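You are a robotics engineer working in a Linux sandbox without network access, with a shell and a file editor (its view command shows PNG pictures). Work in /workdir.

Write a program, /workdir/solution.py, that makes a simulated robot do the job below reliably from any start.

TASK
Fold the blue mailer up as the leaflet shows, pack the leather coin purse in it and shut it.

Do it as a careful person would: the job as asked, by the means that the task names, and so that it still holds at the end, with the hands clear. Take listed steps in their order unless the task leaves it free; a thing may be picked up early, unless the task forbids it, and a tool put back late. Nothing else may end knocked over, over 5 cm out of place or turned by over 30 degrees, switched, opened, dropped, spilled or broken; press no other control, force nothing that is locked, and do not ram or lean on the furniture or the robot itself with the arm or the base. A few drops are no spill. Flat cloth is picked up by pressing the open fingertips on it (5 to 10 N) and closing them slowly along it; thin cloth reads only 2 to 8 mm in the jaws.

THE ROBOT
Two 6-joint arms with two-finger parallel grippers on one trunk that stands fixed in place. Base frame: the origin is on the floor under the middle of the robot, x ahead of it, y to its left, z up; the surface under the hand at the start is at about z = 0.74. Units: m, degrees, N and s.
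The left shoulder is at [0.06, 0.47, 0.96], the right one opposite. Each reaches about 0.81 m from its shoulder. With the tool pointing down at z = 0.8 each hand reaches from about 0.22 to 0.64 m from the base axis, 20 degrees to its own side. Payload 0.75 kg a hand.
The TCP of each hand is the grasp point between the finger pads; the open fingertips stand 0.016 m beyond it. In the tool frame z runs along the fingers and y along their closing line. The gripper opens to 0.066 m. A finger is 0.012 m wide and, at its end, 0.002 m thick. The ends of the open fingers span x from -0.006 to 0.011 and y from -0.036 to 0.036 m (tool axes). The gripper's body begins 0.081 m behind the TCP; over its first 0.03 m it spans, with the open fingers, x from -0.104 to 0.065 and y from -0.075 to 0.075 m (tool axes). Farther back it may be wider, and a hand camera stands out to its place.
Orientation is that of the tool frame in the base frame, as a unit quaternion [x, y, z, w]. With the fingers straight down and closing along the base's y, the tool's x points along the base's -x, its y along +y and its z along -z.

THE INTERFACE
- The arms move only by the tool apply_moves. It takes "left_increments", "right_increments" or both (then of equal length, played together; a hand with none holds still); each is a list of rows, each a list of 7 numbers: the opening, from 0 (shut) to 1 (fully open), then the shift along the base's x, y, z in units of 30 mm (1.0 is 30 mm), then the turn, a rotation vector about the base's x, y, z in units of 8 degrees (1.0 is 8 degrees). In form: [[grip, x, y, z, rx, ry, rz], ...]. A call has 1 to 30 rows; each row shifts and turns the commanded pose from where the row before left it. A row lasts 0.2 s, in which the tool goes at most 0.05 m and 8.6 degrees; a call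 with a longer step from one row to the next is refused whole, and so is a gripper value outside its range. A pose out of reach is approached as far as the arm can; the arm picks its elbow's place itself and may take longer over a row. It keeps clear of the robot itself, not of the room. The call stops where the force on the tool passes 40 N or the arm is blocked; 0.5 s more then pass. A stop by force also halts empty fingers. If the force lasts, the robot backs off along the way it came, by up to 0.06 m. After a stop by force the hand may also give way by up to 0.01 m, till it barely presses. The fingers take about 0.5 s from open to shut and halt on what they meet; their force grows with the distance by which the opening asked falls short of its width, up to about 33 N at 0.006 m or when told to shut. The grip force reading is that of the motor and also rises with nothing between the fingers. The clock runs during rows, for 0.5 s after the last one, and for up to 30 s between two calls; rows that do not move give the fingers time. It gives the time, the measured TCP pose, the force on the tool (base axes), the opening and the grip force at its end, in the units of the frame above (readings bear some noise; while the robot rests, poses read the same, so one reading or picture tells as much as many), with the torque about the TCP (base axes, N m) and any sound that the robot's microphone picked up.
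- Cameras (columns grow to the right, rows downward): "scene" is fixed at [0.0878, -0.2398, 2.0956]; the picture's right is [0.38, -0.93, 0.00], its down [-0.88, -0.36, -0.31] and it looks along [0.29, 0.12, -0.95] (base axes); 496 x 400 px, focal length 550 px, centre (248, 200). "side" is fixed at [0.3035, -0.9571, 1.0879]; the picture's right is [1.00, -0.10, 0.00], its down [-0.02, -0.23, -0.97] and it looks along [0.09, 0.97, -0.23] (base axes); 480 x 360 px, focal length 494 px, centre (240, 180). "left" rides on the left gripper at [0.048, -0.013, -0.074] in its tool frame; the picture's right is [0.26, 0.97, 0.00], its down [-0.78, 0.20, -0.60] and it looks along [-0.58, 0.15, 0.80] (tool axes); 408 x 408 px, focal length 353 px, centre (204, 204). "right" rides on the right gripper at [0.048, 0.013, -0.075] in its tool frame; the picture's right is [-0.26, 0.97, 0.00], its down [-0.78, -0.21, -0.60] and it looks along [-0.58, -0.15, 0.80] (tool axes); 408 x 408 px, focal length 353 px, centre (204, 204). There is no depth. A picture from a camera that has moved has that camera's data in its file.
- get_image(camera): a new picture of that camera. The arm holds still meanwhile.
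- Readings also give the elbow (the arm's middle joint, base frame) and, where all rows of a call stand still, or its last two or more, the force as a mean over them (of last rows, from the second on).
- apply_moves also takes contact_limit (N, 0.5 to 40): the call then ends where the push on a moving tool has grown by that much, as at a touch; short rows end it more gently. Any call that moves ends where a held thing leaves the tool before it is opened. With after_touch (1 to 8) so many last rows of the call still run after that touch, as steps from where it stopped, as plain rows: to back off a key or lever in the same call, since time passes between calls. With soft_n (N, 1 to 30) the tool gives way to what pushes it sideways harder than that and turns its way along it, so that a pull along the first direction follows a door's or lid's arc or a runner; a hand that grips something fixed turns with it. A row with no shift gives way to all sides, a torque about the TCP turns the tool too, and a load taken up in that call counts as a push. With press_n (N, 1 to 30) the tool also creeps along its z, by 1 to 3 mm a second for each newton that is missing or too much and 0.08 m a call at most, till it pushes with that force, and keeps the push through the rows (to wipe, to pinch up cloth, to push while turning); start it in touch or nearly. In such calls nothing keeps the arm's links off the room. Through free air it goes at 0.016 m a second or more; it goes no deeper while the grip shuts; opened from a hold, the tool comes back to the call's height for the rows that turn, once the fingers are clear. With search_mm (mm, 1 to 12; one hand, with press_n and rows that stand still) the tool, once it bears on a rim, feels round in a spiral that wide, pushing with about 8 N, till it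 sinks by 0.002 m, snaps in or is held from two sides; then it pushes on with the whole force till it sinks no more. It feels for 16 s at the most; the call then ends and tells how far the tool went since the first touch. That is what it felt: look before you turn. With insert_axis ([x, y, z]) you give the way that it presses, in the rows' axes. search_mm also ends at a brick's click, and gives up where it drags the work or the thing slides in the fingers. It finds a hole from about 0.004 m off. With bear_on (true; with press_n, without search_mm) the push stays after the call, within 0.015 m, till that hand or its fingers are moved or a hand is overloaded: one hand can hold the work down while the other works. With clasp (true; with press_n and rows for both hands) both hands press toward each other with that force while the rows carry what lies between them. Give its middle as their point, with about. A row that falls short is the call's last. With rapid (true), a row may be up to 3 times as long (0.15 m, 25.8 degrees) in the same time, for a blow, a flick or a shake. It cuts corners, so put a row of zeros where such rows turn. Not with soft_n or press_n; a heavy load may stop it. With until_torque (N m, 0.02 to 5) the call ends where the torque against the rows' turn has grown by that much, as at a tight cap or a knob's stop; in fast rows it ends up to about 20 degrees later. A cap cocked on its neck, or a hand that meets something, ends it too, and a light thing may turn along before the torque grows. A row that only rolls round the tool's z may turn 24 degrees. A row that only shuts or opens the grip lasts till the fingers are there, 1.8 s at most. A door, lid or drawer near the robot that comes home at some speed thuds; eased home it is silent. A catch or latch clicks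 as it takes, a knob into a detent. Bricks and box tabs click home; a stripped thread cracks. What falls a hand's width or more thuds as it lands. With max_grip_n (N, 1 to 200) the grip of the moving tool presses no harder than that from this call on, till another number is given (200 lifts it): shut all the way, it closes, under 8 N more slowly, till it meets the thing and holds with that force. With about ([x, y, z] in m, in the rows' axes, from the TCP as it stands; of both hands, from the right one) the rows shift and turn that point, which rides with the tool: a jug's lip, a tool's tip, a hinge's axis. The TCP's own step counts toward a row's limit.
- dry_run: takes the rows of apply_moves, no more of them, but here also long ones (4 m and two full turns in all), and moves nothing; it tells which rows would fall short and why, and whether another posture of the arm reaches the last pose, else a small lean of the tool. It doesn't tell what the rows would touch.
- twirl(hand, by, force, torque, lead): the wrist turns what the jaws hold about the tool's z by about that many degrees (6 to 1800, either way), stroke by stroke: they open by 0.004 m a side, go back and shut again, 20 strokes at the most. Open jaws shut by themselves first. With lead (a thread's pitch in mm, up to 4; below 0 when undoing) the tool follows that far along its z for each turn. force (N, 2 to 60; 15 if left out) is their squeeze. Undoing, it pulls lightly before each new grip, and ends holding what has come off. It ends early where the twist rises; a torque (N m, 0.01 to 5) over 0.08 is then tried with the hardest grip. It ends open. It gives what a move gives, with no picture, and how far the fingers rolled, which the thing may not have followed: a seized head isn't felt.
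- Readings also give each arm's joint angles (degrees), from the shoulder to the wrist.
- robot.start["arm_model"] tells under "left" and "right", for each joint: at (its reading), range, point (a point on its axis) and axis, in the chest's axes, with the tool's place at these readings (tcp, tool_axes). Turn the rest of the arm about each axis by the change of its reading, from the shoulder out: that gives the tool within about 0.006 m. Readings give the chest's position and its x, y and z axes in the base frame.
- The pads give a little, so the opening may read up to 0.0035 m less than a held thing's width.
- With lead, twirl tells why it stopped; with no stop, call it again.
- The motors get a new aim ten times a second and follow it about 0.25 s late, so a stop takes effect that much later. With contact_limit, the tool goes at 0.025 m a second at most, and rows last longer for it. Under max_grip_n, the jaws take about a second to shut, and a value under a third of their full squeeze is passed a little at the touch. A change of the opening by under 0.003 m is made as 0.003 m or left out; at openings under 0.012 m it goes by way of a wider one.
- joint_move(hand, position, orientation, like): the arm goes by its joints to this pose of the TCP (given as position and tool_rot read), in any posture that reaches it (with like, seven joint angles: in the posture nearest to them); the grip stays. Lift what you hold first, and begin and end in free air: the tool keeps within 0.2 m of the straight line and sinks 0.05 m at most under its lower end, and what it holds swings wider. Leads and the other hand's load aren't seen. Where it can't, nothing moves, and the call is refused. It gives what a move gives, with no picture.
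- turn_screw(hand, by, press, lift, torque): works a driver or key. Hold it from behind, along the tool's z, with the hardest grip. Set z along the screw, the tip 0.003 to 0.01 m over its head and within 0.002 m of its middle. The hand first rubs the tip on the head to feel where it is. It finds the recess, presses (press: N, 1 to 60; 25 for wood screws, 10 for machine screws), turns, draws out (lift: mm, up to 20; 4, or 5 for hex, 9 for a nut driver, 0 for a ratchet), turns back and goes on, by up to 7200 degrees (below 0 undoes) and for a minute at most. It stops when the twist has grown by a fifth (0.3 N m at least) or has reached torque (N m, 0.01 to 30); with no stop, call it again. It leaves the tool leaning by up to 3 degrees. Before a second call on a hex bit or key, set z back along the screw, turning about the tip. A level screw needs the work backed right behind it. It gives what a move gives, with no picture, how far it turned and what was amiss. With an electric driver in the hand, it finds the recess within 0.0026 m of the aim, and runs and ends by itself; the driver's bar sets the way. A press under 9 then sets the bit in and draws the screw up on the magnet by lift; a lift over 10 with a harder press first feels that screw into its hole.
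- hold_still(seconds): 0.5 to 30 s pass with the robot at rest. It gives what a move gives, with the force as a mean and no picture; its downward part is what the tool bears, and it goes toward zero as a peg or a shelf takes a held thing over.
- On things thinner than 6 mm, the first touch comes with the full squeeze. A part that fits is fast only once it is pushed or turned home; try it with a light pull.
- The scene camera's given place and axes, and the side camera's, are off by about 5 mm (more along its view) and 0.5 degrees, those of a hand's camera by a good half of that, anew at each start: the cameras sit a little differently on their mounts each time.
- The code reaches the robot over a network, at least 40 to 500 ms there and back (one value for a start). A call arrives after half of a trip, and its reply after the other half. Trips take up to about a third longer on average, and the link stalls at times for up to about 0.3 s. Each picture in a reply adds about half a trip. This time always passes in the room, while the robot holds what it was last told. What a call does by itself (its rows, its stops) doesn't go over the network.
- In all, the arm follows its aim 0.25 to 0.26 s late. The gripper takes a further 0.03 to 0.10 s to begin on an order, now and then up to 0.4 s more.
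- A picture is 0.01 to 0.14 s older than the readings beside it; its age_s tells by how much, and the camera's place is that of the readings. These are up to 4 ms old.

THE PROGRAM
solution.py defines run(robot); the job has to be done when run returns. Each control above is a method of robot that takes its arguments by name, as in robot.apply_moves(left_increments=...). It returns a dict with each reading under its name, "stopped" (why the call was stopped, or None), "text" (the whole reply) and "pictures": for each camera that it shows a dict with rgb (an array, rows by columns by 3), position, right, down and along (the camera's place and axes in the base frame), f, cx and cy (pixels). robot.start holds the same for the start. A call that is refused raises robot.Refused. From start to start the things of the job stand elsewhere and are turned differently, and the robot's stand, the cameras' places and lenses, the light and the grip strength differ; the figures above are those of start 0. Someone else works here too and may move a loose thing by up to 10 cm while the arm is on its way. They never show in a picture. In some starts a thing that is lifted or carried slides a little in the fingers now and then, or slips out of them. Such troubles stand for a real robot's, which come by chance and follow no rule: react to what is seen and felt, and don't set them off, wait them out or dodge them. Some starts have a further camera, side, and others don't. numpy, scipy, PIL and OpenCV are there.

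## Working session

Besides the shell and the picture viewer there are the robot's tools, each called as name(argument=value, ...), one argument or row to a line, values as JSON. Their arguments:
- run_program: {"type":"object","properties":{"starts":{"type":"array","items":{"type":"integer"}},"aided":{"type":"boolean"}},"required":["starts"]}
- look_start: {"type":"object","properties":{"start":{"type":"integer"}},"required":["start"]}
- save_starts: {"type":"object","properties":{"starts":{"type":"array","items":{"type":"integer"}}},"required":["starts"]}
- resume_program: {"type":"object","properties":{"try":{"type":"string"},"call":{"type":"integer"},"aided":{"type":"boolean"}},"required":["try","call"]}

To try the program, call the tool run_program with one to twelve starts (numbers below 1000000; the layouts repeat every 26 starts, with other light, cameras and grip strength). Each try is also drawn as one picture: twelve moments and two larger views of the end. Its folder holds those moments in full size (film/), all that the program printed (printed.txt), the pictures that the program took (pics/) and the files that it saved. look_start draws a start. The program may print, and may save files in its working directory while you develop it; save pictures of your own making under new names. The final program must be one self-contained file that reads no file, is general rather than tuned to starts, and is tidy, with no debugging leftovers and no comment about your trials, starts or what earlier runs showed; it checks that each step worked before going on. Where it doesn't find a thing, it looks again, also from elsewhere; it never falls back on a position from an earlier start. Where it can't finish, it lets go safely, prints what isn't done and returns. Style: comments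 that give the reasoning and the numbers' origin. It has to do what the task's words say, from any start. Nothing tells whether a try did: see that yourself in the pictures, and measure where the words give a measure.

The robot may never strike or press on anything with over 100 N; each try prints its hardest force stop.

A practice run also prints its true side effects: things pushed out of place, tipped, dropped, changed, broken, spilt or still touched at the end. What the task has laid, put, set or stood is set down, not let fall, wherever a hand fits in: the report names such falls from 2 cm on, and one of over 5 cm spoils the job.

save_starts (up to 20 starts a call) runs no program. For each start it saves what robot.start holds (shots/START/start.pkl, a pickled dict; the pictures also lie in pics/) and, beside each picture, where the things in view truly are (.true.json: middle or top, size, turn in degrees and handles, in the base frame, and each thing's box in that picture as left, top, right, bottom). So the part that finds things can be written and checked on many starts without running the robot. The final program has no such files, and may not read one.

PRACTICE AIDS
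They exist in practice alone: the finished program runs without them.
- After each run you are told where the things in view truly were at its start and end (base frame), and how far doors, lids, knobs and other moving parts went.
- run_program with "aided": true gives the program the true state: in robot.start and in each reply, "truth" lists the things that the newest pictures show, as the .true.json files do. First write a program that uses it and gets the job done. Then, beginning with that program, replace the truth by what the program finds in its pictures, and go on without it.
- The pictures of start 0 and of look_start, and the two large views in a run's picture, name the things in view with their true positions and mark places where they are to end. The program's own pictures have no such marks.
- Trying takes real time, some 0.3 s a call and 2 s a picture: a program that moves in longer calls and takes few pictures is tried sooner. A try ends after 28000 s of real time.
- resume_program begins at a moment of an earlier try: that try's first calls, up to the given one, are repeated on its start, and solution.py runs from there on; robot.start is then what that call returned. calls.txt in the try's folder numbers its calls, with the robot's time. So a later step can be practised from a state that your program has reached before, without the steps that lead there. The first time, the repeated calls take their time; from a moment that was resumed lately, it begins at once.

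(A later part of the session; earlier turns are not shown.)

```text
truly, parts that move: blue mailer right inner wall turns from 90 (shut) to 0 (open) degrees: 0 at the start, 0 to 108.4 on the way, 88.1 at the end; blue mailer right wall top turns from 90 (shut) to 0 (open) degrees: -0 at the start, -0.1 to 101.3 on the way, 91 at the end; blue mailer front wall turns from 90 (shut) to 0 (open) degrees: 0 at the start, 0 to 144 on the way, 89.5 at the end; blue mailer right outer wall turns from 90 (shut) to 0 (open) degrees: -0 at the start, -0.1 to 90.7 on the way, 89.4 at the end; blue mailer left front ear turns from 90 (shut) to 0 (open) degrees: -0 at the start, -11.9 to 147.1 on the way, 89.4 at the end; blue mailer left outer wall turns from 90 (shut) to 0 (open) degrees: -0 at the start, -0 to 90.5 on the way, 89.4 at the end; blue mailer left wall top turns from 90 (shut) to 0 (open) degrees: -0 at the start, -0.1 to 100.8 on the way, 90.8 at the end; blue mailer right front ear turns from 90 (shut) to 0 (open) degrees: -0 at the start, -11.9 to 148.5 on the way, 89.4 at the end
The mailer is folded, packed and shut.

start 2616: the program ran to its end; ended at 1089 s after 498 calls; force stops 0; side effects: none; picture: runs/094_start2616/film.png
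truly, at the start (base frame, m): blue mailer middle [0.262, 0.115, 0.741], turned -86.0 degrees; leather coin purse middle [0.414, -0.101, 0.752], turned -91.0 degrees; blue mailer inside top [0.266, 0.115, 0.742], turned -86.0 degrees; blue mailer left back ear middle [0.328, 0.225, 0.741], turned to 0.0 degrees (shut 90.0, open 0.0); blue mailer right inner wall middle [0.272, -0.048, 0.741], turned to 0.0 degrees (shut 90.0, open 0.0); blue mailer left lid wing middle [0.406, 0.218, 0.741], turned to 0.0 degrees (shut 90.0, open 0.0); blue mailer right wall top middle [0.27, -0.023, 0.741], turned to -0.0 degrees (shut 90.0, open 0.0); blue mailer right back ear middle [0.342, 0.013, 0.741], turned to 0.0 degrees (shut 90.0, open 0.0); blue mailer left outer wall middle [0.255, 0.226, 0.741], turned to -0.0 degrees (shut 90.0, open 0.0); blue mailer left wall top middle [0.253, 0.252, 0.741], turned to 0.0 degrees (shut 90.0, open 0.0); blue mailer right outer wall middle [0.269, 0.004, 0.741], turned to -0.0 degrees (shut 90.0, open 0.0); blue mailer left inner wall middle [0.251, 0.278, 0.741], turned to 0.0 degrees (shut 90.0, open 0.0); blue mailer back wall middle [0.337, 0.12, 0.741], turned to -0.0 degrees (shut 90.0, open 0.0); blue mailer right lid wing middle [0.418, 0.03, 0.741], turned to 0.0 degrees (shut 90.0, open 0.0); blue mailer lid middle [0.41, 0.124, 0.741], turned to -0.0 degrees (shut 90.0, open 0.0); blue mailer right front ear middle [0.195, 0.004, 0.741], turned to -0.0 degrees (shut 90.0, open 0.0)
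truly, at the end (base frame, m): blue mailer middle [0.418, -0.005, 0.741], turned -87.0 degrees; leather coin purse middle [0.418, -0.003, 0.754], turned -88.0 degrees; blue mailer inside top [0.422, -0.005, 0.742], turned -87.0 degrees; blue mailer left wall top middle [0.414, 0.08, 0.789], turned to 94.6 degrees (shut 90.0, open 0.0); blue mailer right wall top middle [0.422, -0.089, 0.789], turned to 93.0 degrees (shut 90.0, open 0.0); blue mailer left front ear middle [0.384, 0.078, 0.764], turned to 89.4 degrees (shut 90.0, open 0.0); blue mailer left outer wall middle [0.414, 0.082, 0.765], turned to 89.4 degrees (shut 90.0, open 0.0); blue mailer right front ear middle [0.392, -0.09, 0.764], turned to 89.4 degrees (shut 90.0, open 0.0); blue mailer left inner wall middle [0.414, 0.076, 0.765], turned to 84.5 degrees (shut 90.0, open 0.0); blue mailer left lid wing middle [0.414, 0.071, 0.77], turned to 94.3 degrees (shut 90.0, open 0.0); blue mailer right outer wall middle [0.422, -0.092, 0.765], turned to 89.4 degrees (shut 90.0, open 0.0); blue mailer right inner wall middle [0.421, -0.086, 0.765], turned to 86.1 degrees (shut 90.0, open 0.0); blue mailer right lid wing middle [0.421, -0.081, 0.769], turned to 92.2 degrees (shut 90.0, open 0.0); blue mailer left back ear middle [0.443, 0.081, 0.763], turned to 89.4 degrees (shut 90.0, open 0.0); blue mailer right back ear middle [0.45, -0.088, 0.763], turned to 89.4 degrees (shut 90.0, open 0.0); blue mailer lid middle [0.418, -0.005, 0.787], turned to 91.4 degrees (shut 90.0, open 0.0)
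truly, parts that move: blue mailer left back ear turns from 90 (shut) to 0 (open) degrees: 0 at the start, -11.1 to 145.8 on the way, 89.4 at the end; blue mailer right inner wall turns from 90 (shut) to 0 (open) degrees: 0 at the start, 0 to 109.7 on the way, 86.1 at the end; blue mailer left lid wing turns from 90 (shut) to 0 (open) degrees: 0 at the start, -0.3 to 157.8 on the way, 94.3 at the end; blue mailer right wall top turns from 90 (shut) to 0 (open) degrees: -0 at the start, -0.1 to 101.3 on the way, 93 at the end; blue mailer right back ear turns from 90 (shut) to 0 (open) degrees: 0 at the start, -11.1 to 147.2 on the way, 89.4 at the end; blue mailer left outer wall turns from 90 (shut) to 0 (open) degrees: -0 at the start, -0 to 90.5 on the way, 89.4 at the end; blue mailer left wall top turns from 90 (shut) to 0 (open) degrees: 0 at the start, -0.5 to 100 on the way, 94.6 at the end; blue mailer right outer wall turns from 90 (shut) to 0 (open) degrees: -0 at the start, -0.1 to 90.5 on the way, 89.4 at the end
The mailer is folded, packed and shut.

start 2619: the program ran to its end; ended at 1227 s after 528 calls; force stops 0; side effects: none; picture: runs/094_start2619/film.png
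truly, at the start (base frame, m): blue mailer middle [0.339, 0.137, 0.741], turned -112.0 degrees; leather coin purse middle [0.385, -0.121, 0.752], turned 37.0 degrees; blue mailer inside top [0.343, 0.135, 0.742], turned -112.0 degrees; blue mailer right back ear middle [0.367, 0.01, 0.741], turned to 0.0 degrees (shut 90.0, open 0.0); blue mailer right inner wall middle [0.278, -0.015, 0.741], turned to 0.0 degrees (shut 90.0, open 0.0); blue mailer right wall top middle [0.287, 0.009, 0.741], turned to 0.0 degrees (shut 90.0, open 0.0); blue mailer left inner wall middle [0.401, 0.288, 0.741], turned to 0.0 degrees (shut 90.0, open 0.0); blue mailer left wall top middle [0.391, 0.264, 0.741], turned to -0.0 degrees (shut 90.0, open 0.0); blue mailer right outer wall middle [0.297, 0.034, 0.741], turned to -0.0 degrees (shut 90.0, open 0.0); blue mailer right lid wing middle [0.443, -0.008, 0.741], turned to 0.0 degrees (shut 90.0, open 0.0); blue mailer left outer wall middle [0.381, 0.239, 0.741], turned to -0.0 degrees (shut 90.0, open 0.0); blue mailer left back ear middle [0.448, 0.207, 0.741], turned to 0.0 degrees (shut 90.0, open 0.0); blue mailer left front ear middle [0.312, 0.263, 0.741], turned to -0.0 degrees (shut 90.0, open 0.0); blue mailer right front ear middle [0.231, 0.066, 0.741], turned to -0.0 degrees (shut 90.0, open 0.0); blue mailer back wall middle [0.409, 0.108, 0.741], turned to -0.0 degrees (shut 90.0, open 0.0); blue mailer left lid wing middle [0.514, 0.167, 0.741], turned to 0.0 degrees (shut 90.0, open 0.0)
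truly, at the end (base frame, m): blue mailer middle [0.394, 0.014, 0.741], turned -87.0 degrees; leather coin purse middle [0.395, 0.012, 0.754], turned 92.0 degrees; blue mailer inside top [0.398, 0.014, 0.742], turned -87.0 degrees; blue mailer left wall top middle [0.389, 0.099, 0.789], turned to 84.8 degrees (shut 90.0, open 0.0); blue mailer right wall top middle [0.398, -0.07, 0.789], turned to 85.0 degrees (shut 90.0, open 0.0); blue mailer left front ear middle [0.36, 0.097, 0.764], turned to 89.4 degrees (shut 90.0, open 0.0); blue mailer left outer wall middle [0.389, 0.101, 0.765], turned to 89.4 degrees (shut 90.0, open 0.0); blue mailer right front ear middle [0.369, -0.072, 0.764], turned to 89.4 degrees (shut 90.0, open 0.0); blue mailer left inner wall middle [0.389, 0.095, 0.766], turned to 94.3 degrees (shut 90.0, open 0.0); blue mailer left lid wing middle [0.389, 0.09, 0.77], turned to 94.1 degrees (shut 90.0, open 0.0); blue mailer right outer wall middle [0.399, -0.073, 0.765], turned to 89.4 degrees (shut 90.0, open 0.0); blue mailer right inner wall middle [0.398, -0.067, 0.766], turned to 94.1 degrees (shut 90.0, open 0.0); blue mailer right lid wing middle [0.398, -0.062, 0.77], turned to 94.6 degrees (shut 90.0, open 0.0); blue mailer left back ear middle [0.418, 0.1, 0.763], turned to 89.4 degrees (shut 90.0, open 0.0); blue mailer right back ear middle [0.427, -0.068, 0.763], turned to 89.4 degrees (shut 90.0, open 0.0); blue mailer lid middle [0.394, 0.014, 0.787], turned to 91.4 degrees (shut 90.0, open 0.0)
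truly, parts that move: blue mailer right back ear turns from 90 (shut) to 0 (open) degrees: 0 at the start, -11.4 to 145.7 on the way, 89.4 at the end; blue mailer right inner wall turns from 90 (shut) to 0 (open) degrees: 0 at the start, 0 to 109.6 on the way, 94.1 at the end; blue mailer right wall top turns from 90 (shut) to 0 (open) degrees: 0 at the start, -0.1 to 101.3 on the way, 85 at the end; blue mailer left inner wall turns from 90 (shut) to 0 (open) degrees: 0 at the start, -1.5 to 109.2 on the way, 94.3 at the end; blue mailer left wall top turns from 90 (shut) to 0 (open) degrees: -0 at the start, -0.2 to 100.9 on the way, 84.8 at the end; blue mailer right outer wall turns from 90 (shut) to 0 (open) degrees: -0 at the start, -0.1 to 90.7 on the way, 89.4 at the end; blue mailer right lid wing turns from 90 (shut) to 0 (open) degrees: 0 at the start, -14.8 to 160.6 on the way, 94.6 at the end; blue mailer left outer wall turns from 90 (shut) to 0 (open) degrees: -0 at the start, -0 to 90.5 on the way, 89.4 at the end
The mailer is folded, packed and shut.

start 2622: the program ran to its end; ended at 1109 s after 499 calls; force stops 0; side effects: none; picture: runs/094_start2622/film.png
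truly, at the start (base frame, m): blue mailer middle [0.364, 0.146, 0.741], turned -110.0 degrees; leather coin purse middle [0.52, -0.135, 0.752], turned 56.0 degrees; blue mailer inside top [0.367, 0.145, 0.742], turned -110.0 degrees; blue mailer left inner wall middle [0.419, 0.3, 0.741], turned to 0.0 degrees (shut 90.0, open 0.0); blue mailer left wall top middle [0.41, 0.276, 0.741], turned to -0.0 degrees (shut 90.0, open 0.0); blue mailer left outer wall middle [0.401, 0.251, 0.741], turned to -0.0 degrees (shut 90.0, open 0.0); blue mailer left back ear middle [0.469, 0.221, 0.741], turned to 0.0 degrees (shut 90.0, open 0.0); blue mailer left front ear middle [0.331, 0.271, 0.741], turned to -0.0 degrees (shut 90.0, open 0.0); blue mailer left lid wing middle [0.537, 0.184, 0.741], turned to 0.0 degrees (shut 90.0, open 0.0); blue mailer back wall middle [0.434, 0.121, 0.741], turned to -0.0 degrees (shut 90.0, open 0.0); blue mailer front wall middle [0.293, 0.172, 0.741], turned to 0.0 degrees (shut 90.0, open 0.0); blue mailer right inner wall middle [0.308, -0.007, 0.741], turned to 0.0 degrees (shut 90.0, open 0.0); blue mailer right wall top middle [0.317, 0.017, 0.741], turned to 0.0 degrees (shut 90.0, open 0.0); blue mailer right outer wall middle [0.326, 0.042, 0.741], turned to -0.0 degrees (shut 90.0, open 0.0); blue mailer lid middle [0.503, 0.096, 0.741], turned to -0.0 degrees (shut 90.0, open 0.0); blue mailer right back ear middle [0.397, 0.022, 0.741], turned to 0.0 degrees (shut 90.0, open 0.0)
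truly, at the end (base frame, m): blue mailer middle [0.418, 0.005, 0.741], turned -85.0 degrees; leather coin purse middle [0.42, 0.003, 0.754], turned 94.0 degrees; blue mailer inside top [0.422, 0.005, 0.742], turned -85.0 degrees; blue mailer left wall top middle [0.412, 0.089, 0.789], turned to 94.9 degrees (shut 90.0, open 0.0); blue mailer left front ear middle [0.382, 0.086, 0.764], turned to 89.4 degrees (shut 90.0, open 0.0); blue mailer right wall top middle [0.425, -0.079, 0.788], turned to 95.6 degrees (shut 90.0, open 0.0); blue mailer left outer wall middle [0.411, 0.092, 0.765], turned to 89.4 degrees (shut 90.0, open 0.0); blue mailer left inner wall middle [0.412, 0.086, 0.765], turned to 84.2 degrees (shut 90.0, open 0.0); blue mailer left lid wing middle [0.412, 0.08, 0.77], turned to 95.2 degrees (shut 90.0, open 0.0); blue mailer right outer wall middle [0.426, -0.082, 0.765], turned to 89.4 degrees (shut 90.0, open 0.0); blue mailer left back ear middle [0.44, 0.091, 0.763], turned to 89.4 degrees (shut 90.0, open 0.0); blue mailer right inner wall middle [0.425, -0.076, 0.765], turned to 83.5 degrees (shut 90.0, open 0.0); blue mailer right lid wing middle [0.424, -0.071, 0.77], turned to 94.6 degrees (shut 90.0, open 0.0); blue mailer right back ear middle [0.454, -0.077, 0.763], turned to 89.4 degrees (shut 90.0, open 0.0); blue mailer lid middle [0.419, 0.005, 0.787], turned to 91.4 degrees (shut 90.0, open 0.0); blue mailer front wall middle [0.367, 0.001, 0.765], turned to 89.4 degrees (shut 90.0, open 0.0)
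truly, parts that move: blue mailer left inner wall turns from 90 (shut) to 0 (open) degrees: 0 at the start, -1.5 to 109 on the way, 84.2 at the end; blue mailer left wall top turns from 90 (shut) to 0 (open) degrees: -0 at the start, -0.1 to 101.3 on the way, 94.9 at the end; blue mailer left outer wall turns from 90 (shut) to 0 (open) degrees: -0 at the start, -0 to 90.5 on the way, 89.4 at the end; blue mailer left back ear turns from 90 (shut) to 0 (open) degrees: 0 at the start, -9.7 to 148.3 on the way, 89.4 at the end; blue mailer left front ear turns from 90 (shut) to 0 (open) degrees: -0 at the start, -13.2 to 146.9 on the way, 89.4 at the end; blue mailer left lid wing turns from 90 (shut) to 0 (open) degrees: 0 at the start, -0.2 to 159.1 on the way, 95.2 at the end; blue mailer back wall turns from 90 (shut) to 0 (open) degrees: -0 at the start, -0 to 91.6 on the way, 89.5 at the end; blue mailer front wall turns from 90 (shut) to 0 (open) degrees: 0 at the start, 0 to 144.6 on the way, 89.4 at the end
The mailer is folded, packed and shut.

start 2623: the program ran to its end; ended at 1182 s after 514 calls; force stops 0; side effects: none; picture: runs/094_start2623/film.png
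truly, at the start (base frame, m): blue mailer middle [0.348, 0.063, 0.741], turned -49.0 degrees; leather coin purse middle [0.449, -0.341, 0.752], turned 106.0 degrees; blue mailer inside top [0.351, 0.066, 0.742], turned -49.0 degrees; blue mailer right front ear middle [0.363, -0.065, 0.741], turned to -0.0 degrees (shut 90.0, open 0.0); blue mailer right inner wall middle [0.456, -0.059, 0.741], turned to 0.0 degrees (shut 90.0, open 0.0); blue mailer right wall top middle [0.439, -0.04, 0.741], turned to -0.0 degrees (shut 90.0, open 0.0); blue mailer right outer wall middle [0.421, -0.02, 0.741], turned to -0.0 degrees (shut 90.0, open 0.0); blue mailer front wall middle [0.292, 0.014, 0.741], turned to 0.0 degrees (shut 90.0, open 0.0); blue mailer left front ear middle [0.222, 0.094, 0.741], turned to -0.0 degrees (shut 90.0, open 0.0); blue mailer left outer wall middle [0.274, 0.146, 0.741], turned to -0.0 degrees (shut 90.0, open 0.0); blue mailer left wall top middle [0.256, 0.166, 0.741], turned to -0.0 degrees (shut 90.0, open 0.0); blue mailer left inner wall middle [0.239, 0.186, 0.741], turned to 0.0 degrees (shut 90.0, open 0.0); blue mailer back wall middle [0.404, 0.113, 0.741], turned to -0.0 degrees (shut 90.0, open 0.0); blue mailer left back ear middle [0.332, 0.191, 0.741], turned to 0.0 degrees (shut 90.0, open 0.0); blue mailer right back ear middle [0.473, 0.032, 0.741], turned to 0.0 degrees (shut 90.0, open 0.0); blue mailer lid middle [0.459, 0.162, 0.741], turned to -0.0 degrees (shut 90.0, open 0.0)
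truly, at the end (base frame, m): blue mailer middle [0.391, 0.013, 0.741], turned -86.0 degrees; leather coin purse middle [0.395, 0.015, 0.754], turned 94.0 degrees; blue mailer inside top [0.395, 0.013, 0.742], turned -86.0 degrees; blue mailer left wall top middle [0.385, 0.097, 0.789], turned to 83.8 degrees (shut 90.0, open 0.0); blue mailer right wall top middle [0.398, -0.071, 0.788], turned to 95.5 degrees (shut 90.0, open 0.0); blue mailer left front ear middle [0.356, 0.095, 0.764], turned to 89.4 degrees (shut 90.0, open 0.0); blue mailer left outer wall middle [0.385, 0.1, 0.765], turned to 89.4 degrees (shut 90.0, open 0.0); blue mailer right front ear middle [0.368, -0.073, 0.764], turned to 89.4 degrees (shut 90.0, open 0.0); blue mailer left inner wall middle [0.385, 0.094, 0.766], turned to 95.3 degrees (shut 90.0, open 0.0); blue mailer left lid wing middle [0.385, 0.089, 0.77], turned to 93.7 degrees (shut 90.0, open 0.0); blue mailer right outer wall middle [0.398, -0.074, 0.765], turned to 89.5 degrees (shut 90.0, open 0.0); blue mailer right inner wall middle [0.397, -0.068, 0.765], turned to 83.6 degrees (shut 90.0, open 0.0); blue mailer left back ear middle [0.414, 0.099, 0.763], turned to 89.4 degrees (shut 90.0, open 0.0); blue mailer right lid wing middle [0.397, -0.063, 0.77], turned to 93.2 degrees (shut 90.0, open 0.0); blue mailer right back ear middle [0.426, -0.069, 0.763], turned to 89.4 degrees (shut 90.0, open 0.0); blue mailer lid middle [0.392, 0.013, 0.787], turned to 91.4 degrees (shut 90.0, open 0.0)
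truly, parts that move: blue mailer right front ear turns from 90 (shut) to 0 (open) degrees: -0 at the start, -9.9 to 145.3 on the way, 89.4 at the end; blue mailer right inner wall turns from 90 (shut) to 0 (open) degrees: 0 at the start, 0 to 108.2 on the way, 83.6 at the end; blue mailer right wall top turns from 90 (shut) to 0 (open) degrees: -0 at the start, -0.1 to 101.3 on the way, 95.5 at the end; blue mailer right outer wall turns from 90 (shut) to 0 (open) degrees: -0 at the start, -0.1 to 90.7 on the way, 89.5 at the end; blue mailer front wall turns from 90 (shut) to 0 (open) degrees: 0 at the start, 0 to 143.1 on the way, 89.5 at the end; blue mailer left front ear turns from 90 (shut) to 0 (open) degrees: -0 at the start, -9.9 to 145.7 on the way, 89.4 at the end; blue mailer left outer wall turns from 90 (shut) to 0 (open) degrees: -0 at the start, -0 to 90.6 on the way, 89.4 at the end; blue mailer left wall top turns from 90 (shut) to 0 (open) degrees: -0 at the start, -0.3 to 100.3 on the way, 83.8 at the end
The mailer is folded, packed and shut.
```

View /workdir/runs/094_start2612/film.png

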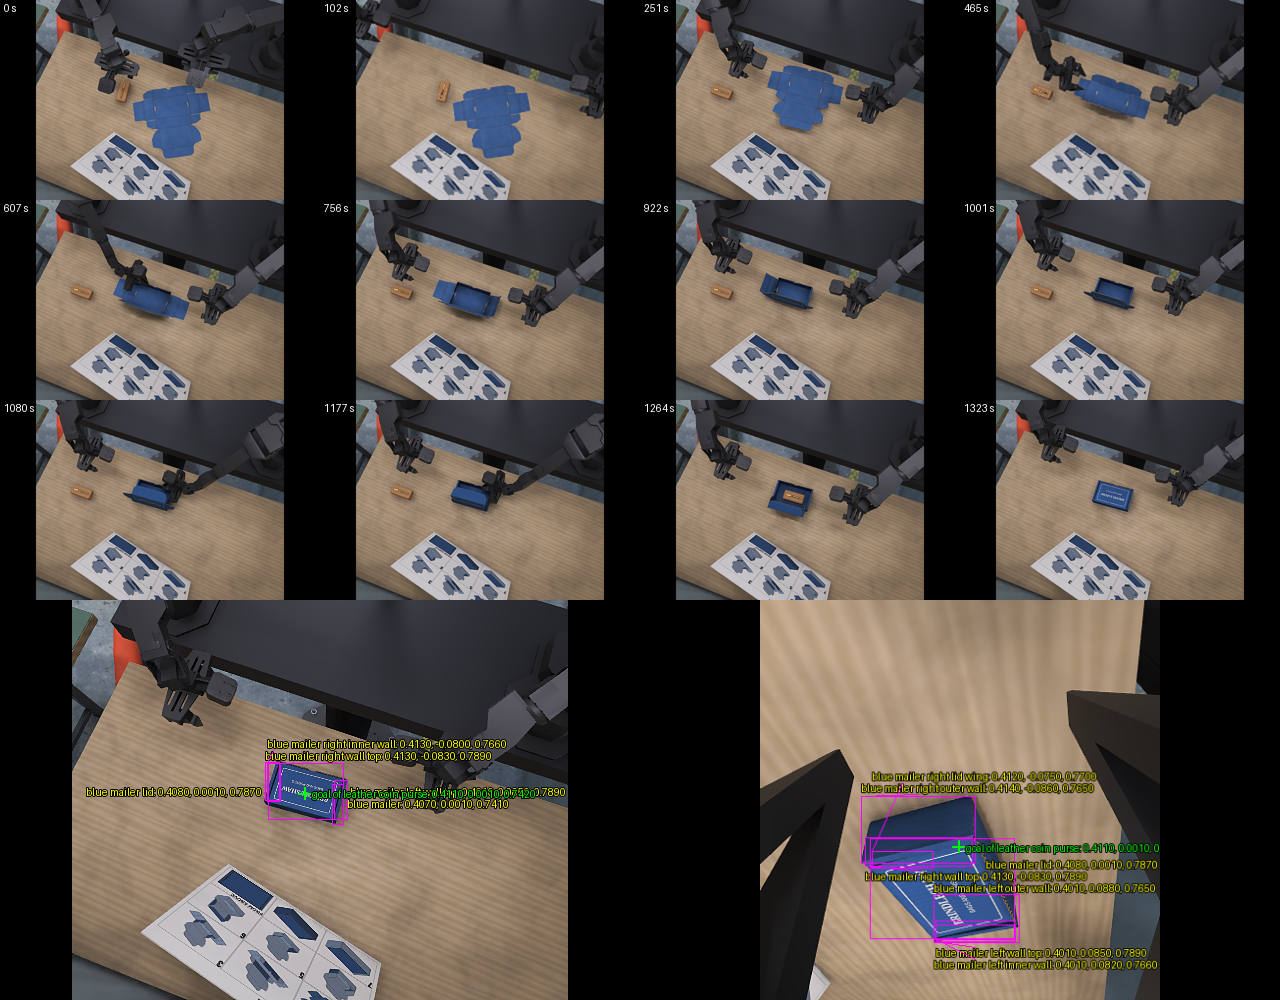

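```bash
cd /workdir; cat runs/094*/printed.txt | sort | uniq -c; ls runs/094_start2612 runs/094_start2612/film; cmp solution.py bak/solution_final_094.py && echo same
```

```text
     12 The mailer is folded, packed and shut.
runs/094_start2612:
calls.txt
film
film.png
pics
printed.txt
solution.py

runs/094_start2612/film:
00_0s.png
01_102s.png
02_251s.png
03_465s.png
04_607s.png
05_756s.png
06_922s.png
07_1001s.png
08_1080s.png
09_1177s.png
10_1264s.png
11_1323s.png
same
```

run_program(
  starts=[2626,2629,2631,2633,2635,2637,2639,2641,2643,2644,2646,2647],
)

```text
start 2626: the program ran to its end; ended at 1108 s after 484 calls; force stops 0; side effects: none; picture: runs/095_start2626/film.png
truly, at the start (base frame, m): blue mailer middle [0.323, -0.042, 0.741], turned -115.0 degrees; leather coin purse middle [0.514, -0.305, 0.752], turned 37.0 degrees; blue mailer inside top [0.327, -0.043, 0.742], turned -115.0 degrees; blue mailer left outer wall middle [0.369, 0.059, 0.741], turned to -0.0 degrees (shut 90.0, open 0.0); blue mailer left wall top middle [0.38, 0.083, 0.741], turned to -0.0 degrees (shut 90.0, open 0.0); blue mailer left front ear middle [0.3, 0.085, 0.741], turned to -0.0 degrees (shut 90.0, open 0.0); blue mailer left back ear middle [0.434, 0.024, 0.741], turned to 0.0 degrees (shut 90.0, open 0.0); blue mailer left inner wall middle [0.391, 0.107, 0.741], turned to 0.0 degrees (shut 90.0, open 0.0); blue mailer front wall middle [0.255, -0.011, 0.741], turned to 0.0 degrees (shut 90.0, open 0.0); blue mailer back wall middle [0.391, -0.073, 0.741], turned to -0.0 degrees (shut 90.0, open 0.0); blue mailer left lid wing middle [0.499, -0.019, 0.741], turned to 0.0 degrees (shut 90.0, open 0.0); blue mailer lid middle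 [0.458, -0.104, 0.741], turned to -0.0 degrees (shut 90.0, open 0.0); blue mailer right outer wall middle [0.277, -0.143, 0.741], turned to -0.0 degrees (shut 90.0, open 0.0); blue mailer right front ear middle [0.212, -0.108, 0.741], turned to -0.0 degrees (shut 90.0, open 0.0); blue mailer right back ear middle [0.345, -0.169, 0.741], turned to 0.0 degrees (shut 90.0, open 0.0); blue mailer right wall top middle [0.266, -0.167, 0.741], turned to 0.0 degrees (shut 90.0, open 0.0)
truly, at the end (base frame, m): blue mailer middle [0.403, -0.003, 0.741], turned -85.0 degrees; leather coin purse middle [0.405, -0.001, 0.754], turned 95.0 degrees; blue mailer inside top [0.407, -0.002, 0.742], turned -85.0 degrees; blue mailer left wall top middle [0.395, 0.081, 0.789], turned to 90.5 degrees (shut 90.0, open 0.0); blue mailer left front ear middle [0.366, 0.079, 0.764], turned to 89.4 degrees (shut 90.0, open 0.0); blue mailer right wall top middle [0.411, -0.087, 0.789], turned to 88.4 degrees (shut 90.0, open 0.0); blue mailer left outer wall middle [0.395, 0.084, 0.765], turned to 89.4 degrees (shut 90.0, open 0.0); blue mailer left inner wall middle [0.396, 0.078, 0.766], turned to 88.6 degrees (shut 90.0, open 0.0); blue mailer left lid wing middle [0.396, 0.073, 0.77], turned to 94.7 degrees (shut 90.0, open 0.0); blue mailer right outer wall middle [0.411, -0.09, 0.765], turned to 89.4 degrees (shut 90.0, open 0.0); blue mailer left back ear middle [0.424, 0.084, 0.763], turned to 89.4 degrees (shut 90.0, open 0.0); blue mailer right inner wall middle [0.41, -0.084, 0.766], turned to 90.7 degrees (shut 90.0, open 0.0); blue mailer right lid wing middle [0.409, -0.078, 0.77], turned to 95.3 degrees (shut 90.0, open 0.0); blue mailer right back ear middle [0.439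, -0.084, 0.763], turned to 89.4 degrees (shut 90.0, open 0.0); blue mailer lid middle [0.403, -0.003, 0.787], turned to 91.4 degrees (shut 90.0, open 0.0); blue mailer front wall middle [0.352, -0.007, 0.765], turned to 89.5 degrees (shut 90.0, open 0.0)
truly, parts that move: blue mailer left outer wall turns from 90 (shut) to 0 (open) degrees: -0 at the start, -0 to 90.5 on the way, 89.4 at the end; blue mailer left wall top turns from 90 (shut) to 0 (open) degrees: -0 at the start, -0.1 to 100.7 on the way, 90.5 at the end; blue mailer left front ear turns from 90 (shut) to 0 (open) degrees: -0 at the start, -12.7 to 144.6 on the way, 89.4 at the end; blue mailer left back ear turns from 90 (shut) to 0 (open) degrees: 0 at the start, -12.1 to 148.3 on the way, 89.4 at the end; blue mailer left inner wall turns from 90 (shut) to 0 (open) degrees: 0 at the start, -1.2 to 109.9 on the way, 88.6 at the end; blue mailer front wall turns from 90 (shut) to 0 (open) degrees: 0 at the start, 0 to 144.4 on the way, 89.5 at the end; blue mailer back wall turns from 90 (shut) to 0 (open) degrees: -0 at the start, -0 to 91.6 on the way, 89.4 at the end; blue mailer left lid wing turns from 90 (shut) to 0 (open) degrees: 0 at the start, -0.1 to 158.4 on the way, 94.7 at the end
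The mailer is folded, packed and shut.

start 2629: the program ran to its end; ended at 1280 s after 549 calls; force stops 0; side effects: none; picture: runs/095_start2629/film.png
truly, at the start (base frame, m): blue mailer middle [0.441, 0.151, 0.741], turned -82.0 degrees; leather coin purse middle [0.605, -0.085, 0.752], turned -3.0 degrees; blue mailer inside top [0.445, 0.151, 0.742], turned -82.0 degrees; blue mailer left inner wall middle [0.417, 0.312, 0.741], turned to 0.0 degrees (shut 90.0, open 0.0); blue mailer left wall top middle [0.421, 0.287, 0.741], turned to -0.0 degrees (shut 90.0, open 0.0); blue mailer left back ear middle [0.499, 0.266, 0.741], turned to 0.0 degrees (shut 90.0, open 0.0); blue mailer left outer wall middle [0.425, 0.26, 0.741], turned to -0.0 degrees (shut 90.0, open 0.0); blue mailer left lid wing middle [0.576, 0.266, 0.741], turned to 0.0 degrees (shut 90.0, open 0.0); blue mailer left front ear middle [0.353, 0.245, 0.741], turned to -0.0 degrees (shut 90.0, open 0.0); blue mailer back wall middle [0.516, 0.162, 0.741], turned to -0.0 degrees (shut 90.0, open 0.0); blue mailer lid middle [0.588, 0.172, 0.741], turned to -0.0 degrees (shut 90.0, open 0.0); blue mailer right front ear middle [0.384, 0.035, 0.741], turned to -0.0 degrees (shut 90.0, open 0.0); blue mailer front wall middle [0.368, 0.14, 0.741], turned to 0.0 degrees (shut 90.0, open 0.0); blue mailer right inner wall middle [0.465, -0.011, 0.741], turned to 0.0 degrees (shut 90.0, open 0.0); blue mailer right wall top middle [0.462, 0.015, 0.741], turned to 0.0 degrees (shut 90.0, open 0.0); blue mailer right outer wall middle [0.458, 0.041, 0.741], turned to -0.0 degrees (shut 90.0, open 0.0)
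truly, at the end (base frame, m): blue mailer middle [0.406, -0.01, 0.741], turned -83.0 degrees; leather coin purse middle [0.407, -0.016, 0.754], turned -83.0 degrees; blue mailer inside top [0.41, -0.009, 0.742], turned -83.0 degrees; blue mailer left wall top middle [0.395, 0.074, 0.789], turned to 90.3 degrees (shut 90.0, open 0.0); blue mailer left front ear middle [0.366, 0.07, 0.764], turned to 89.4 degrees (shut 90.0, open 0.0); blue mailer left outer wall middle [0.395, 0.077, 0.765], turned to 89.4 degrees (shut 90.0, open 0.0); blue mailer right wall top middle [0.416, -0.094, 0.789], turned to 89.1 degrees (shut 90.0, open 0.0); blue mailer left inner wall middle [0.396, 0.071, 0.766], turned to 88.8 degrees (shut 90.0, open 0.0); blue mailer left lid wing middle [0.396, 0.065, 0.77], turned to 94.2 degrees (shut 90.0, open 0.0); blue mailer right front ear middle [0.387, -0.097, 0.764], turned to 89.4 degrees (shut 90.0, open 0.0); blue mailer left back ear middle [0.424, 0.077, 0.763], turned to 89.4 degrees (shut 90.0, open 0.0); blue mailer right outer wall middle [0.416, -0.097, 0.765], turned to 89.4 degrees (shut 90.0, open 0.0); blue mailer right inner wall middle [0.415, -0.09, 0.766], turned to 90.1 degrees (shut 90.0, open 0.0); blue mailer right lid wing middle [0.414, -0.086, 0.77], turned to 93.7 degrees (shut 90.0, open 0.0); blue mailer right back ear middle [0.444, -0.09, 0.763], turned to 89.4 degrees (shut 90.0, open 0.0); blue mailer lid middle [0.406, -0.01, 0.787], turned to 91.4 degrees (shut 90.0, open 0.0)
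truly, parts that move: blue mailer left inner wall turns from 90 (shut) to 0 (open) degrees: 0 at the start, -0.7 to 110 on the way, 88.8 at the end; blue mailer left wall top turns from 90 (shut) to 0 (open) degrees: -0 at the start, -0.1 to 99.1 on the way, 90.3 at the end; blue mailer left back ear turns from 90 (shut) to 0 (open) degrees: 0 at the start, -11.7 to 155.9 on the way, 89.4 at the end; blue mailer left outer wall turns from 90 (shut) to 0 (open) degrees: -0 at the start, -0 to 90.7 on the way, 89.4 at the end; blue mailer left lid wing turns from 90 (shut) to 0 (open) degrees: 0 at the start, 0 to 159.1 on the way, 94.2 at the end; blue mailer left front ear turns from 90 (shut) to 0 (open) degrees: -0 at the start, -7 to 148.6 on the way, 89.4 at the end; blue mailer back wall turns from 90 (shut) to 0 (open) degrees: -0 at the start, -0 to 91.6 on the way, 89.8 at the end; blue mailer lid turns from 90 (shut) to 0 (open) degrees: -0 at the start, -60.7 to 91.5 on the way, 91.4 at the end
The mailer is folded, packed and shut.

start 2631: the program ran to its end; ended at 1088 s after 498 calls; force stops 0; side effects: none; picture: runs/095_start2631/film.png
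truly, at the start (base frame, m): blue mailer middle [0.28, -0.02, 0.741], turned -99.0 degrees; leather coin purse middle [0.401, -0.249, 0.752], turned 108.0 degrees; blue mailer inside top [0.284, -0.021, 0.742], turned -99.0 degrees; blue mailer left back ear middle [0.368, 0.073, 0.741], turned to 0.0 degrees (shut 90.0, open 0.0); blue mailer left outer wall middle [0.297, 0.089, 0.741], turned to -0.0 degrees (shut 90.0, open 0.0); blue mailer back wall middle [0.354, -0.032, 0.741], turned to -0.0 degrees (shut 90.0, open 0.0); blue mailer left wall top middle [0.301, 0.116, 0.741], turned to -0.0 degrees (shut 90.0, open 0.0); blue mailer left lid wing middle [0.443, 0.05, 0.741], turned to 0.0 degrees (shut 90.0, open 0.0); blue mailer left inner wall middle [0.305, 0.141, 0.741], turned to 0.0 degrees (shut 90.0, open 0.0); blue mailer lid middle [0.427, -0.043, 0.741], turned to -0.0 degrees (shut 90.0, open 0.0); blue mailer right lid wing middle [0.414, -0.136, 0.741], turned to 0.0 degrees (shut 90.0, open 0.0); blue mailer left front ear middle [0.223, 0.096, 0.741], turned to -0.0 degrees (shut 90.0, open 0.0); blue mailer right back ear middle [0.336, -0.136, 0.741], turned to 0.0 degrees (shut 90.0, open 0.0); blue mailer right inner wall middle [0.255, -0.182, 0.741], turned to 0.0 degrees (shut 90.0, open 0.0); blue mailer front wall middle [0.206, -0.009, 0.741], turned to 0.0 degrees (shut 90.0, open 0.0); blue mailer right wall top middle [0.259, -0.156, 0.741], turned to 0.0 degrees (shut 90.0, open 0.0)
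truly, at the end (base frame, m): blue mailer middle [0.414, 0.007, 0.741], turned -88.0 degrees; leather coin purse middle [0.416, 0.008, 0.754], turned 92.0 degrees; blue mailer inside top [0.418, 0.007, 0.742], turned -88.0 degrees; blue mailer left wall top middle [0.412, 0.091, 0.789], turned to 95.1 degrees (shut 90.0, open 0.0); blue mailer right wall top middle [0.417, -0.078, 0.789], turned to 91.8 degrees (shut 90.0, open 0.0); blue mailer left front ear middle [0.382, 0.09, 0.764], turned to 89.4 degrees (shut 90.0, open 0.0); blue mailer right front ear middle [0.387, -0.079, 0.764], turned to 89.4 degrees (shut 90.0, open 0.0); blue mailer left outer wall middle [0.411, 0.094, 0.765], turned to 89.4 degrees (shut 90.0, open 0.0); blue mailer left inner wall middle [0.412, 0.088, 0.765], turned to 84.1 degrees (shut 90.0, open 0.0); blue mailer right outer wall middle [0.417, -0.081, 0.765], turned to 89.4 degrees (shut 90.0, open 0.0); blue mailer left lid wing middle [0.411, 0.082, 0.77], turned to 94.8 degrees (shut 90.0, open 0.0); blue mailer right inner wall middle [0.417, -0.075, 0.766], turned to 87.3 degrees (shut 90.0, open 0.0); blue mailer right lid wing middle [0.416, -0.069, 0.77], turned to 94.2 degrees (shut 90.0, open 0.0); blue mailer left back ear middle [0.44, 0.092, 0.763], turned to 89.4 degrees (shut 90.0, open 0.0); blue mailer right back ear middle [0.446, -0.077, 0.763], turned to 89.4 degrees (shut 90.0, open 0.0); blue mailer lid middle [0.415, 0.007, 0.787], turned to 91.4 degrees (shut 90.0, open 0.0)
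truly, parts that move: blue mailer left back ear turns from 90 (shut) to 0 (open) degrees: 0 at the start, -10.4 to 143 on the way, 89.4 at the end; blue mailer left outer wall turns from 90 (shut) to 0 (open) degrees: -0 at the start, -0 to 90.5 on the way, 89.4 at the end; blue mailer back wall turns from 90 (shut) to 0 (open) degrees: -0 at the start, -0 to 91.6 on the way, 89.4 at the end; blue mailer left wall top turns from 90 (shut) to 0 (open) degrees: -0 at the start, -0.1 to 100.7 on the way, 95.1 at the end; blue mailer left lid wing turns from 90 (shut) to 0 (open) degrees: 0 at the start, 0 to 158.6 on the way, 94.8 at the end; blue mailer left inner wall turns from 90 (shut) to 0 (open) degrees: 0 at the start, -1.5 to 108.7 on the way, 84.1 at the end; blue mailer lid turns from 90 (shut) to 0 (open) degrees: -0 at the start, -57.6 to 91.5 on the way, 91.4 at the end; blue mailer right lid wing turns from 90 (shut) to 0 (open) degrees: 0 at the start, -12.6 to 157.8 on the way, 94.2 at the end
The mailer is folded, packed and shut.

start 2633: the program ran to its end; ended at 1157 s after 500 calls; force stops 0; side effects: none; picture: runs/095_start2633/film.png
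truly, at the start (base frame, m): blue mailer middle [0.302, 0.035, 0.741], turned -106.0 degrees; leather coin purse middle [0.328, -0.228, 0.752], turned -138.0 degrees; blue mailer inside top [0.306, 0.034, 0.742], turned -106.0 degrees; blue mailer right inner wall middle [0.258, -0.122, 0.741], turned to 0.0 degrees (shut 90.0, open 0.0); blue mailer right back ear middle [0.344, -0.087, 0.741], turned to 0.0 degrees (shut 90.0, open 0.0); blue mailer right wall top middle [0.265, -0.098, 0.741], turned to -0.0 degrees (shut 90.0, open 0.0); blue mailer right outer wall middle [0.272, -0.072, 0.741], turned to -0.0 degrees (shut 90.0, open 0.0); blue mailer front wall middle [0.23, 0.055, 0.741], turned to 0.0 degrees (shut 90.0, open 0.0); blue mailer right lid wing middle [0.421, -0.096, 0.741], turned to 0.0 degrees (shut 90.0, open 0.0); blue mailer left front ear middle [0.26, 0.157, 0.741], turned to -0.0 degrees (shut 90.0, open 0.0); blue mailer left outer wall middle [0.332, 0.142, 0.741], turned to -0.0 degrees (shut 90.0, open 0.0); blue mailer left wall top middle [0.339, 0.168, 0.741], turned to -0.0 degrees (shut 90.0, open 0.0); blue mailer back wall middle [0.374, 0.015, 0.741], turned to -0.0 degrees (shut 90.0, open 0.0); blue mailer left inner wall middle [0.346, 0.192, 0.741], turned to 0.0 degrees (shut 90.0, open 0.0); blue mailer right front ear middle [0.203, -0.048, 0.741], turned to -0.0 degrees (shut 90.0, open 0.0); blue mailer left back ear middle [0.401, 0.117, 0.741], turned to 0.0 degrees (shut 90.0, open 0.0)
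truly, at the end (base frame, m): blue mailer middle [0.41, -0.001, 0.741], turned -84.0 degrees; leather coin purse middle [0.412, 0.002, 0.754], turned -86.0 degrees; blue mailer inside top [0.414, -0.001, 0.742], turned -84.0 degrees; blue mailer left wall top middle [0.401, 0.083, 0.789], turned to 91.7 degrees (shut 90.0, open 0.0); blue mailer left front ear middle [0.372, 0.08, 0.764], turned to 89.4 degrees (shut 90.0, open 0.0); blue mailer left outer wall middle [0.401, 0.085, 0.765], turned to 89.4 degrees (shut 90.0, open 0.0); blue mailer right wall top middle [0.418, -0.085, 0.788], turned to 95.5 degrees (shut 90.0, open 0.0); blue mailer left inner wall middle [0.402, 0.079, 0.766], turned to 87.4 degrees (shut 90.0, open 0.0); blue mailer left lid wing middle [0.402, 0.074, 0.77], turned to 94.7 degrees (shut 90.0, open 0.0); blue mailer left back ear middle [0.43, 0.085, 0.763], turned to 89.4 degrees (shut 90.0, open 0.0); blue mailer right outer wall middle [0.418, -0.088, 0.765], turned to 89.4 degrees (shut 90.0, open 0.0); blue mailer right inner wall middle [0.418, -0.082, 0.765], turned to 83.7 degrees (shut 90.0, open 0.0); blue mailer right lid wing middle [0.417, -0.077, 0.77], turned to 94.7 degrees (shut 90.0, open 0.0); blue mailer right back ear middle [0.447, -0.083, 0.763], turned to 89.4 degrees (shut 90.0, open 0.0); blue mailer lid middle [0.41, -0.001, 0.787], turned to 91.4 degrees (shut 90.0, open 0.0); blue mailer front wall middle [0.358, -0.006, 0.765], turned to 89.5 degrees (shut 90.0, open 0.0)
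truly, parts that move: blue mailer right inner wall turns from 90 (shut) to 0 (open) degrees: 0 at the start, 0 to 109.7 on the way, 83.7 at the end; blue mailer right back ear turns from 90 (shut) to 0 (open) degrees: 0 at the start, -11.6 to 145.9 on the way, 89.4 at the end; blue mailer right wall top turns from 90 (shut) to 0 (open) degrees: -0 at the start, -0.1 to 101.3 on the way, 95.5 at the end; blue mailer right outer wall turns from 90 (shut) to 0 (open) degrees: -0 at the start, -0.1 to 90.7 on the way, 89.4 at the end; blue mailer front wall turns from 90 (shut) to 0 (open) degrees: 0 at the start, 0 to 145.3 on the way, 89.5 at the end; blue mailer right lid wing turns from 90 (shut) to 0 (open) degrees: 0 at the start, -11.1 to 158.4 on the way, 94.7 at the end; blue mailer left front ear turns from 90 (shut) to 0 (open) degrees: -0 at the start, -14.6 to 145.3 on the way, 89.4 at the end; blue mailer left outer wall turns from 90 (shut) to 0 (open) degrees: -0 at the start, -0 to 90.5 on the way, 89.4 at the end
The mailer is folded, packed and shut.

start 2635: the program ran to its end; ended at 1293 s after 541 calls; force stops 1, the hardest at 40 N; side effects: none; picture: runs/095_start2635/film.png
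truly, at the start (base frame, m): blue mailer middle [0.394, 0.106, 0.741], turned -79.0 degrees; leather coin purse middle [0.502, -0.195, 0.752], turned -26.0 degrees; blue mailer inside top [0.398, 0.106, 0.742], turned -79.0 degrees; blue mailer left outer wall middle [0.373, 0.215, 0.741], turned to -0.0 degrees (shut 90.0, open 0.0); blue mailer left wall top middle [0.368, 0.241, 0.741], turned to -0.0 degrees (shut 90.0, open 0.0); blue mailer left back ear middle [0.446, 0.224, 0.741], turned to 0.0 degrees (shut 90.0, open 0.0); blue mailer left inner wall middle [0.363, 0.266, 0.741], turned to 0.0 degrees (shut 90.0, open 0.0); blue mailer left front ear middle [0.302, 0.196, 0.741], turned to -0.0 degrees (shut 90.0, open 0.0); blue mailer back wall middle [0.468, 0.12, 0.741], turned to -0.0 degrees (shut 90.0, open 0.0); blue mailer left lid wing middle [0.524, 0.227, 0.741], turned to 0.0 degrees (shut 90.0, open 0.0); blue mailer front wall middle [0.321, 0.091, 0.741], turned to 0.0 degrees (shut 90.0, open 0.0); blue mailer lid middle [0.54, 0.134, 0.741], turned to -0.0 degrees (shut 90.0, open 0.0); blue mailer right back ear middle [0.487, 0.015, 0.741], turned to 0.0 degrees (shut 90.0, open 0.0); blue mailer right outer wall middle [0.416, -0.003, 0.741], turned to -0.0 degrees (shut 90.0, open 0.0); blue mailer tuck flap middle [0.609, 0.147, 0.741], turned to -0.0 degrees (shut 90.0, open 0.0); blue mailer right front ear middle [0.343, -0.013, 0.741], turned to -0.0 degrees (shut 90.0, open 0.0)
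truly, at the end (base frame, m): blue mailer middle [0.416, 0.001, 0.741], turned -86.0 degrees; leather coin purse middle [0.418, 0.004, 0.754], turned -86.0 degrees; blue mailer inside top [0.42, 0.001, 0.742], turned -86.0 degrees; blue mailer left wall top middle [0.411, 0.085, 0.789], turned to 90.1 degrees (shut 90.0, open 0.0); blue mailer left front ear middle [0.382, 0.083, 0.764], turned to 89.4 degrees (shut 90.0, open 0.0); blue mailer right wall top middle [0.422, -0.083, 0.788], turned to 95.3 degrees (shut 90.0, open 0.0); blue mailer left outer wall middle [0.411, 0.088, 0.765], turned to 89.4 degrees (shut 90.0, open 0.0); blue mailer right front ear middle [0.393, -0.085, 0.764], turned to 89.4 degrees (shut 90.0, open 0.0); blue mailer left inner wall middle [0.411, 0.082, 0.766], turned to 89.0 degrees (shut 90.0, open 0.0); blue mailer left lid wing middle [0.411, 0.077, 0.77], turned to 94.6 degrees (shut 90.0, open 0.0); blue mailer right outer wall middle [0.422, -0.086, 0.765], turned to 89.4 degrees (shut 90.0, open 0.0); blue mailer left back ear middle [0.44, 0.087, 0.763], turned to 89.4 degrees (shut 90.0, open 0.0); blue mailer right inner wall middle [0.422, -0.08, 0.765], turned to 83.8 degrees (shut 90.0, open 0.0); blue mailer right lid wing middle [0.421, -0.075, 0.77], turned to 94.5 degrees (shut 90.0, open 0.0); blue mailer right back ear middle [0.451, -0.081, 0.763], turned to 89.4 degrees (shut 90.0, open 0.0); blue mailer lid middle [0.417, 0.001, 0.787], turned to 91.3 degrees (shut 90.0, open 0.0)
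truly, parts that move: blue mailer left outer wall turns from 90 (shut) to 0 (open) degrees: -0 at the start, -0 to 90.5 on the way, 89.4 at the end; blue mailer left wall top turns from 90 (shut) to 0 (open) degrees: -0 at the start, -0.1 to 100.2 on the way, 90.1 at the end; blue mailer left back ear turns from 90 (shut) to 0 (open) degrees: 0 at the start, -11.7 to 148.7 on the way, 89.4 at the end; blue mailer left inner wall turns from 90 (shut) to 0 (open) degrees: 0 at the start, -1.2 to 109.8 on the way, 89 at the end; blue mailer left front ear turns from 90 (shut) to 0 (open) degrees: -0 at the start, -9.4 to 143.4 on the way, 89.4 at the end; blue mailer back wall turns from 90 (shut) to 0 (open) degrees: -0 at the start, -0 to 91.6 on the way, 89.5 at the end; blue mailer left lid wing turns from 90 (shut) to 0 (open) degrees: 0 at the start, 0 to 158.2 on the way, 94.6 at the end; blue mailer front wall turns from 90 (shut) to 0 (open) degrees: 0 at the start, 0 to 142.8 on the way, 89.4 at the end
While getting the lid off the table: the move was stopped in row 3 (right hand): the force on the tool passed its limit at 40 N (the readings are from after the stop); the commanded pose is now the measured one
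The mailer is folded, packed and shut.

start 2637: the program ran to its end; ended at 1178 s after 521 calls; force stops 0; side effects: none; picture: runs/095_start2637/film.png
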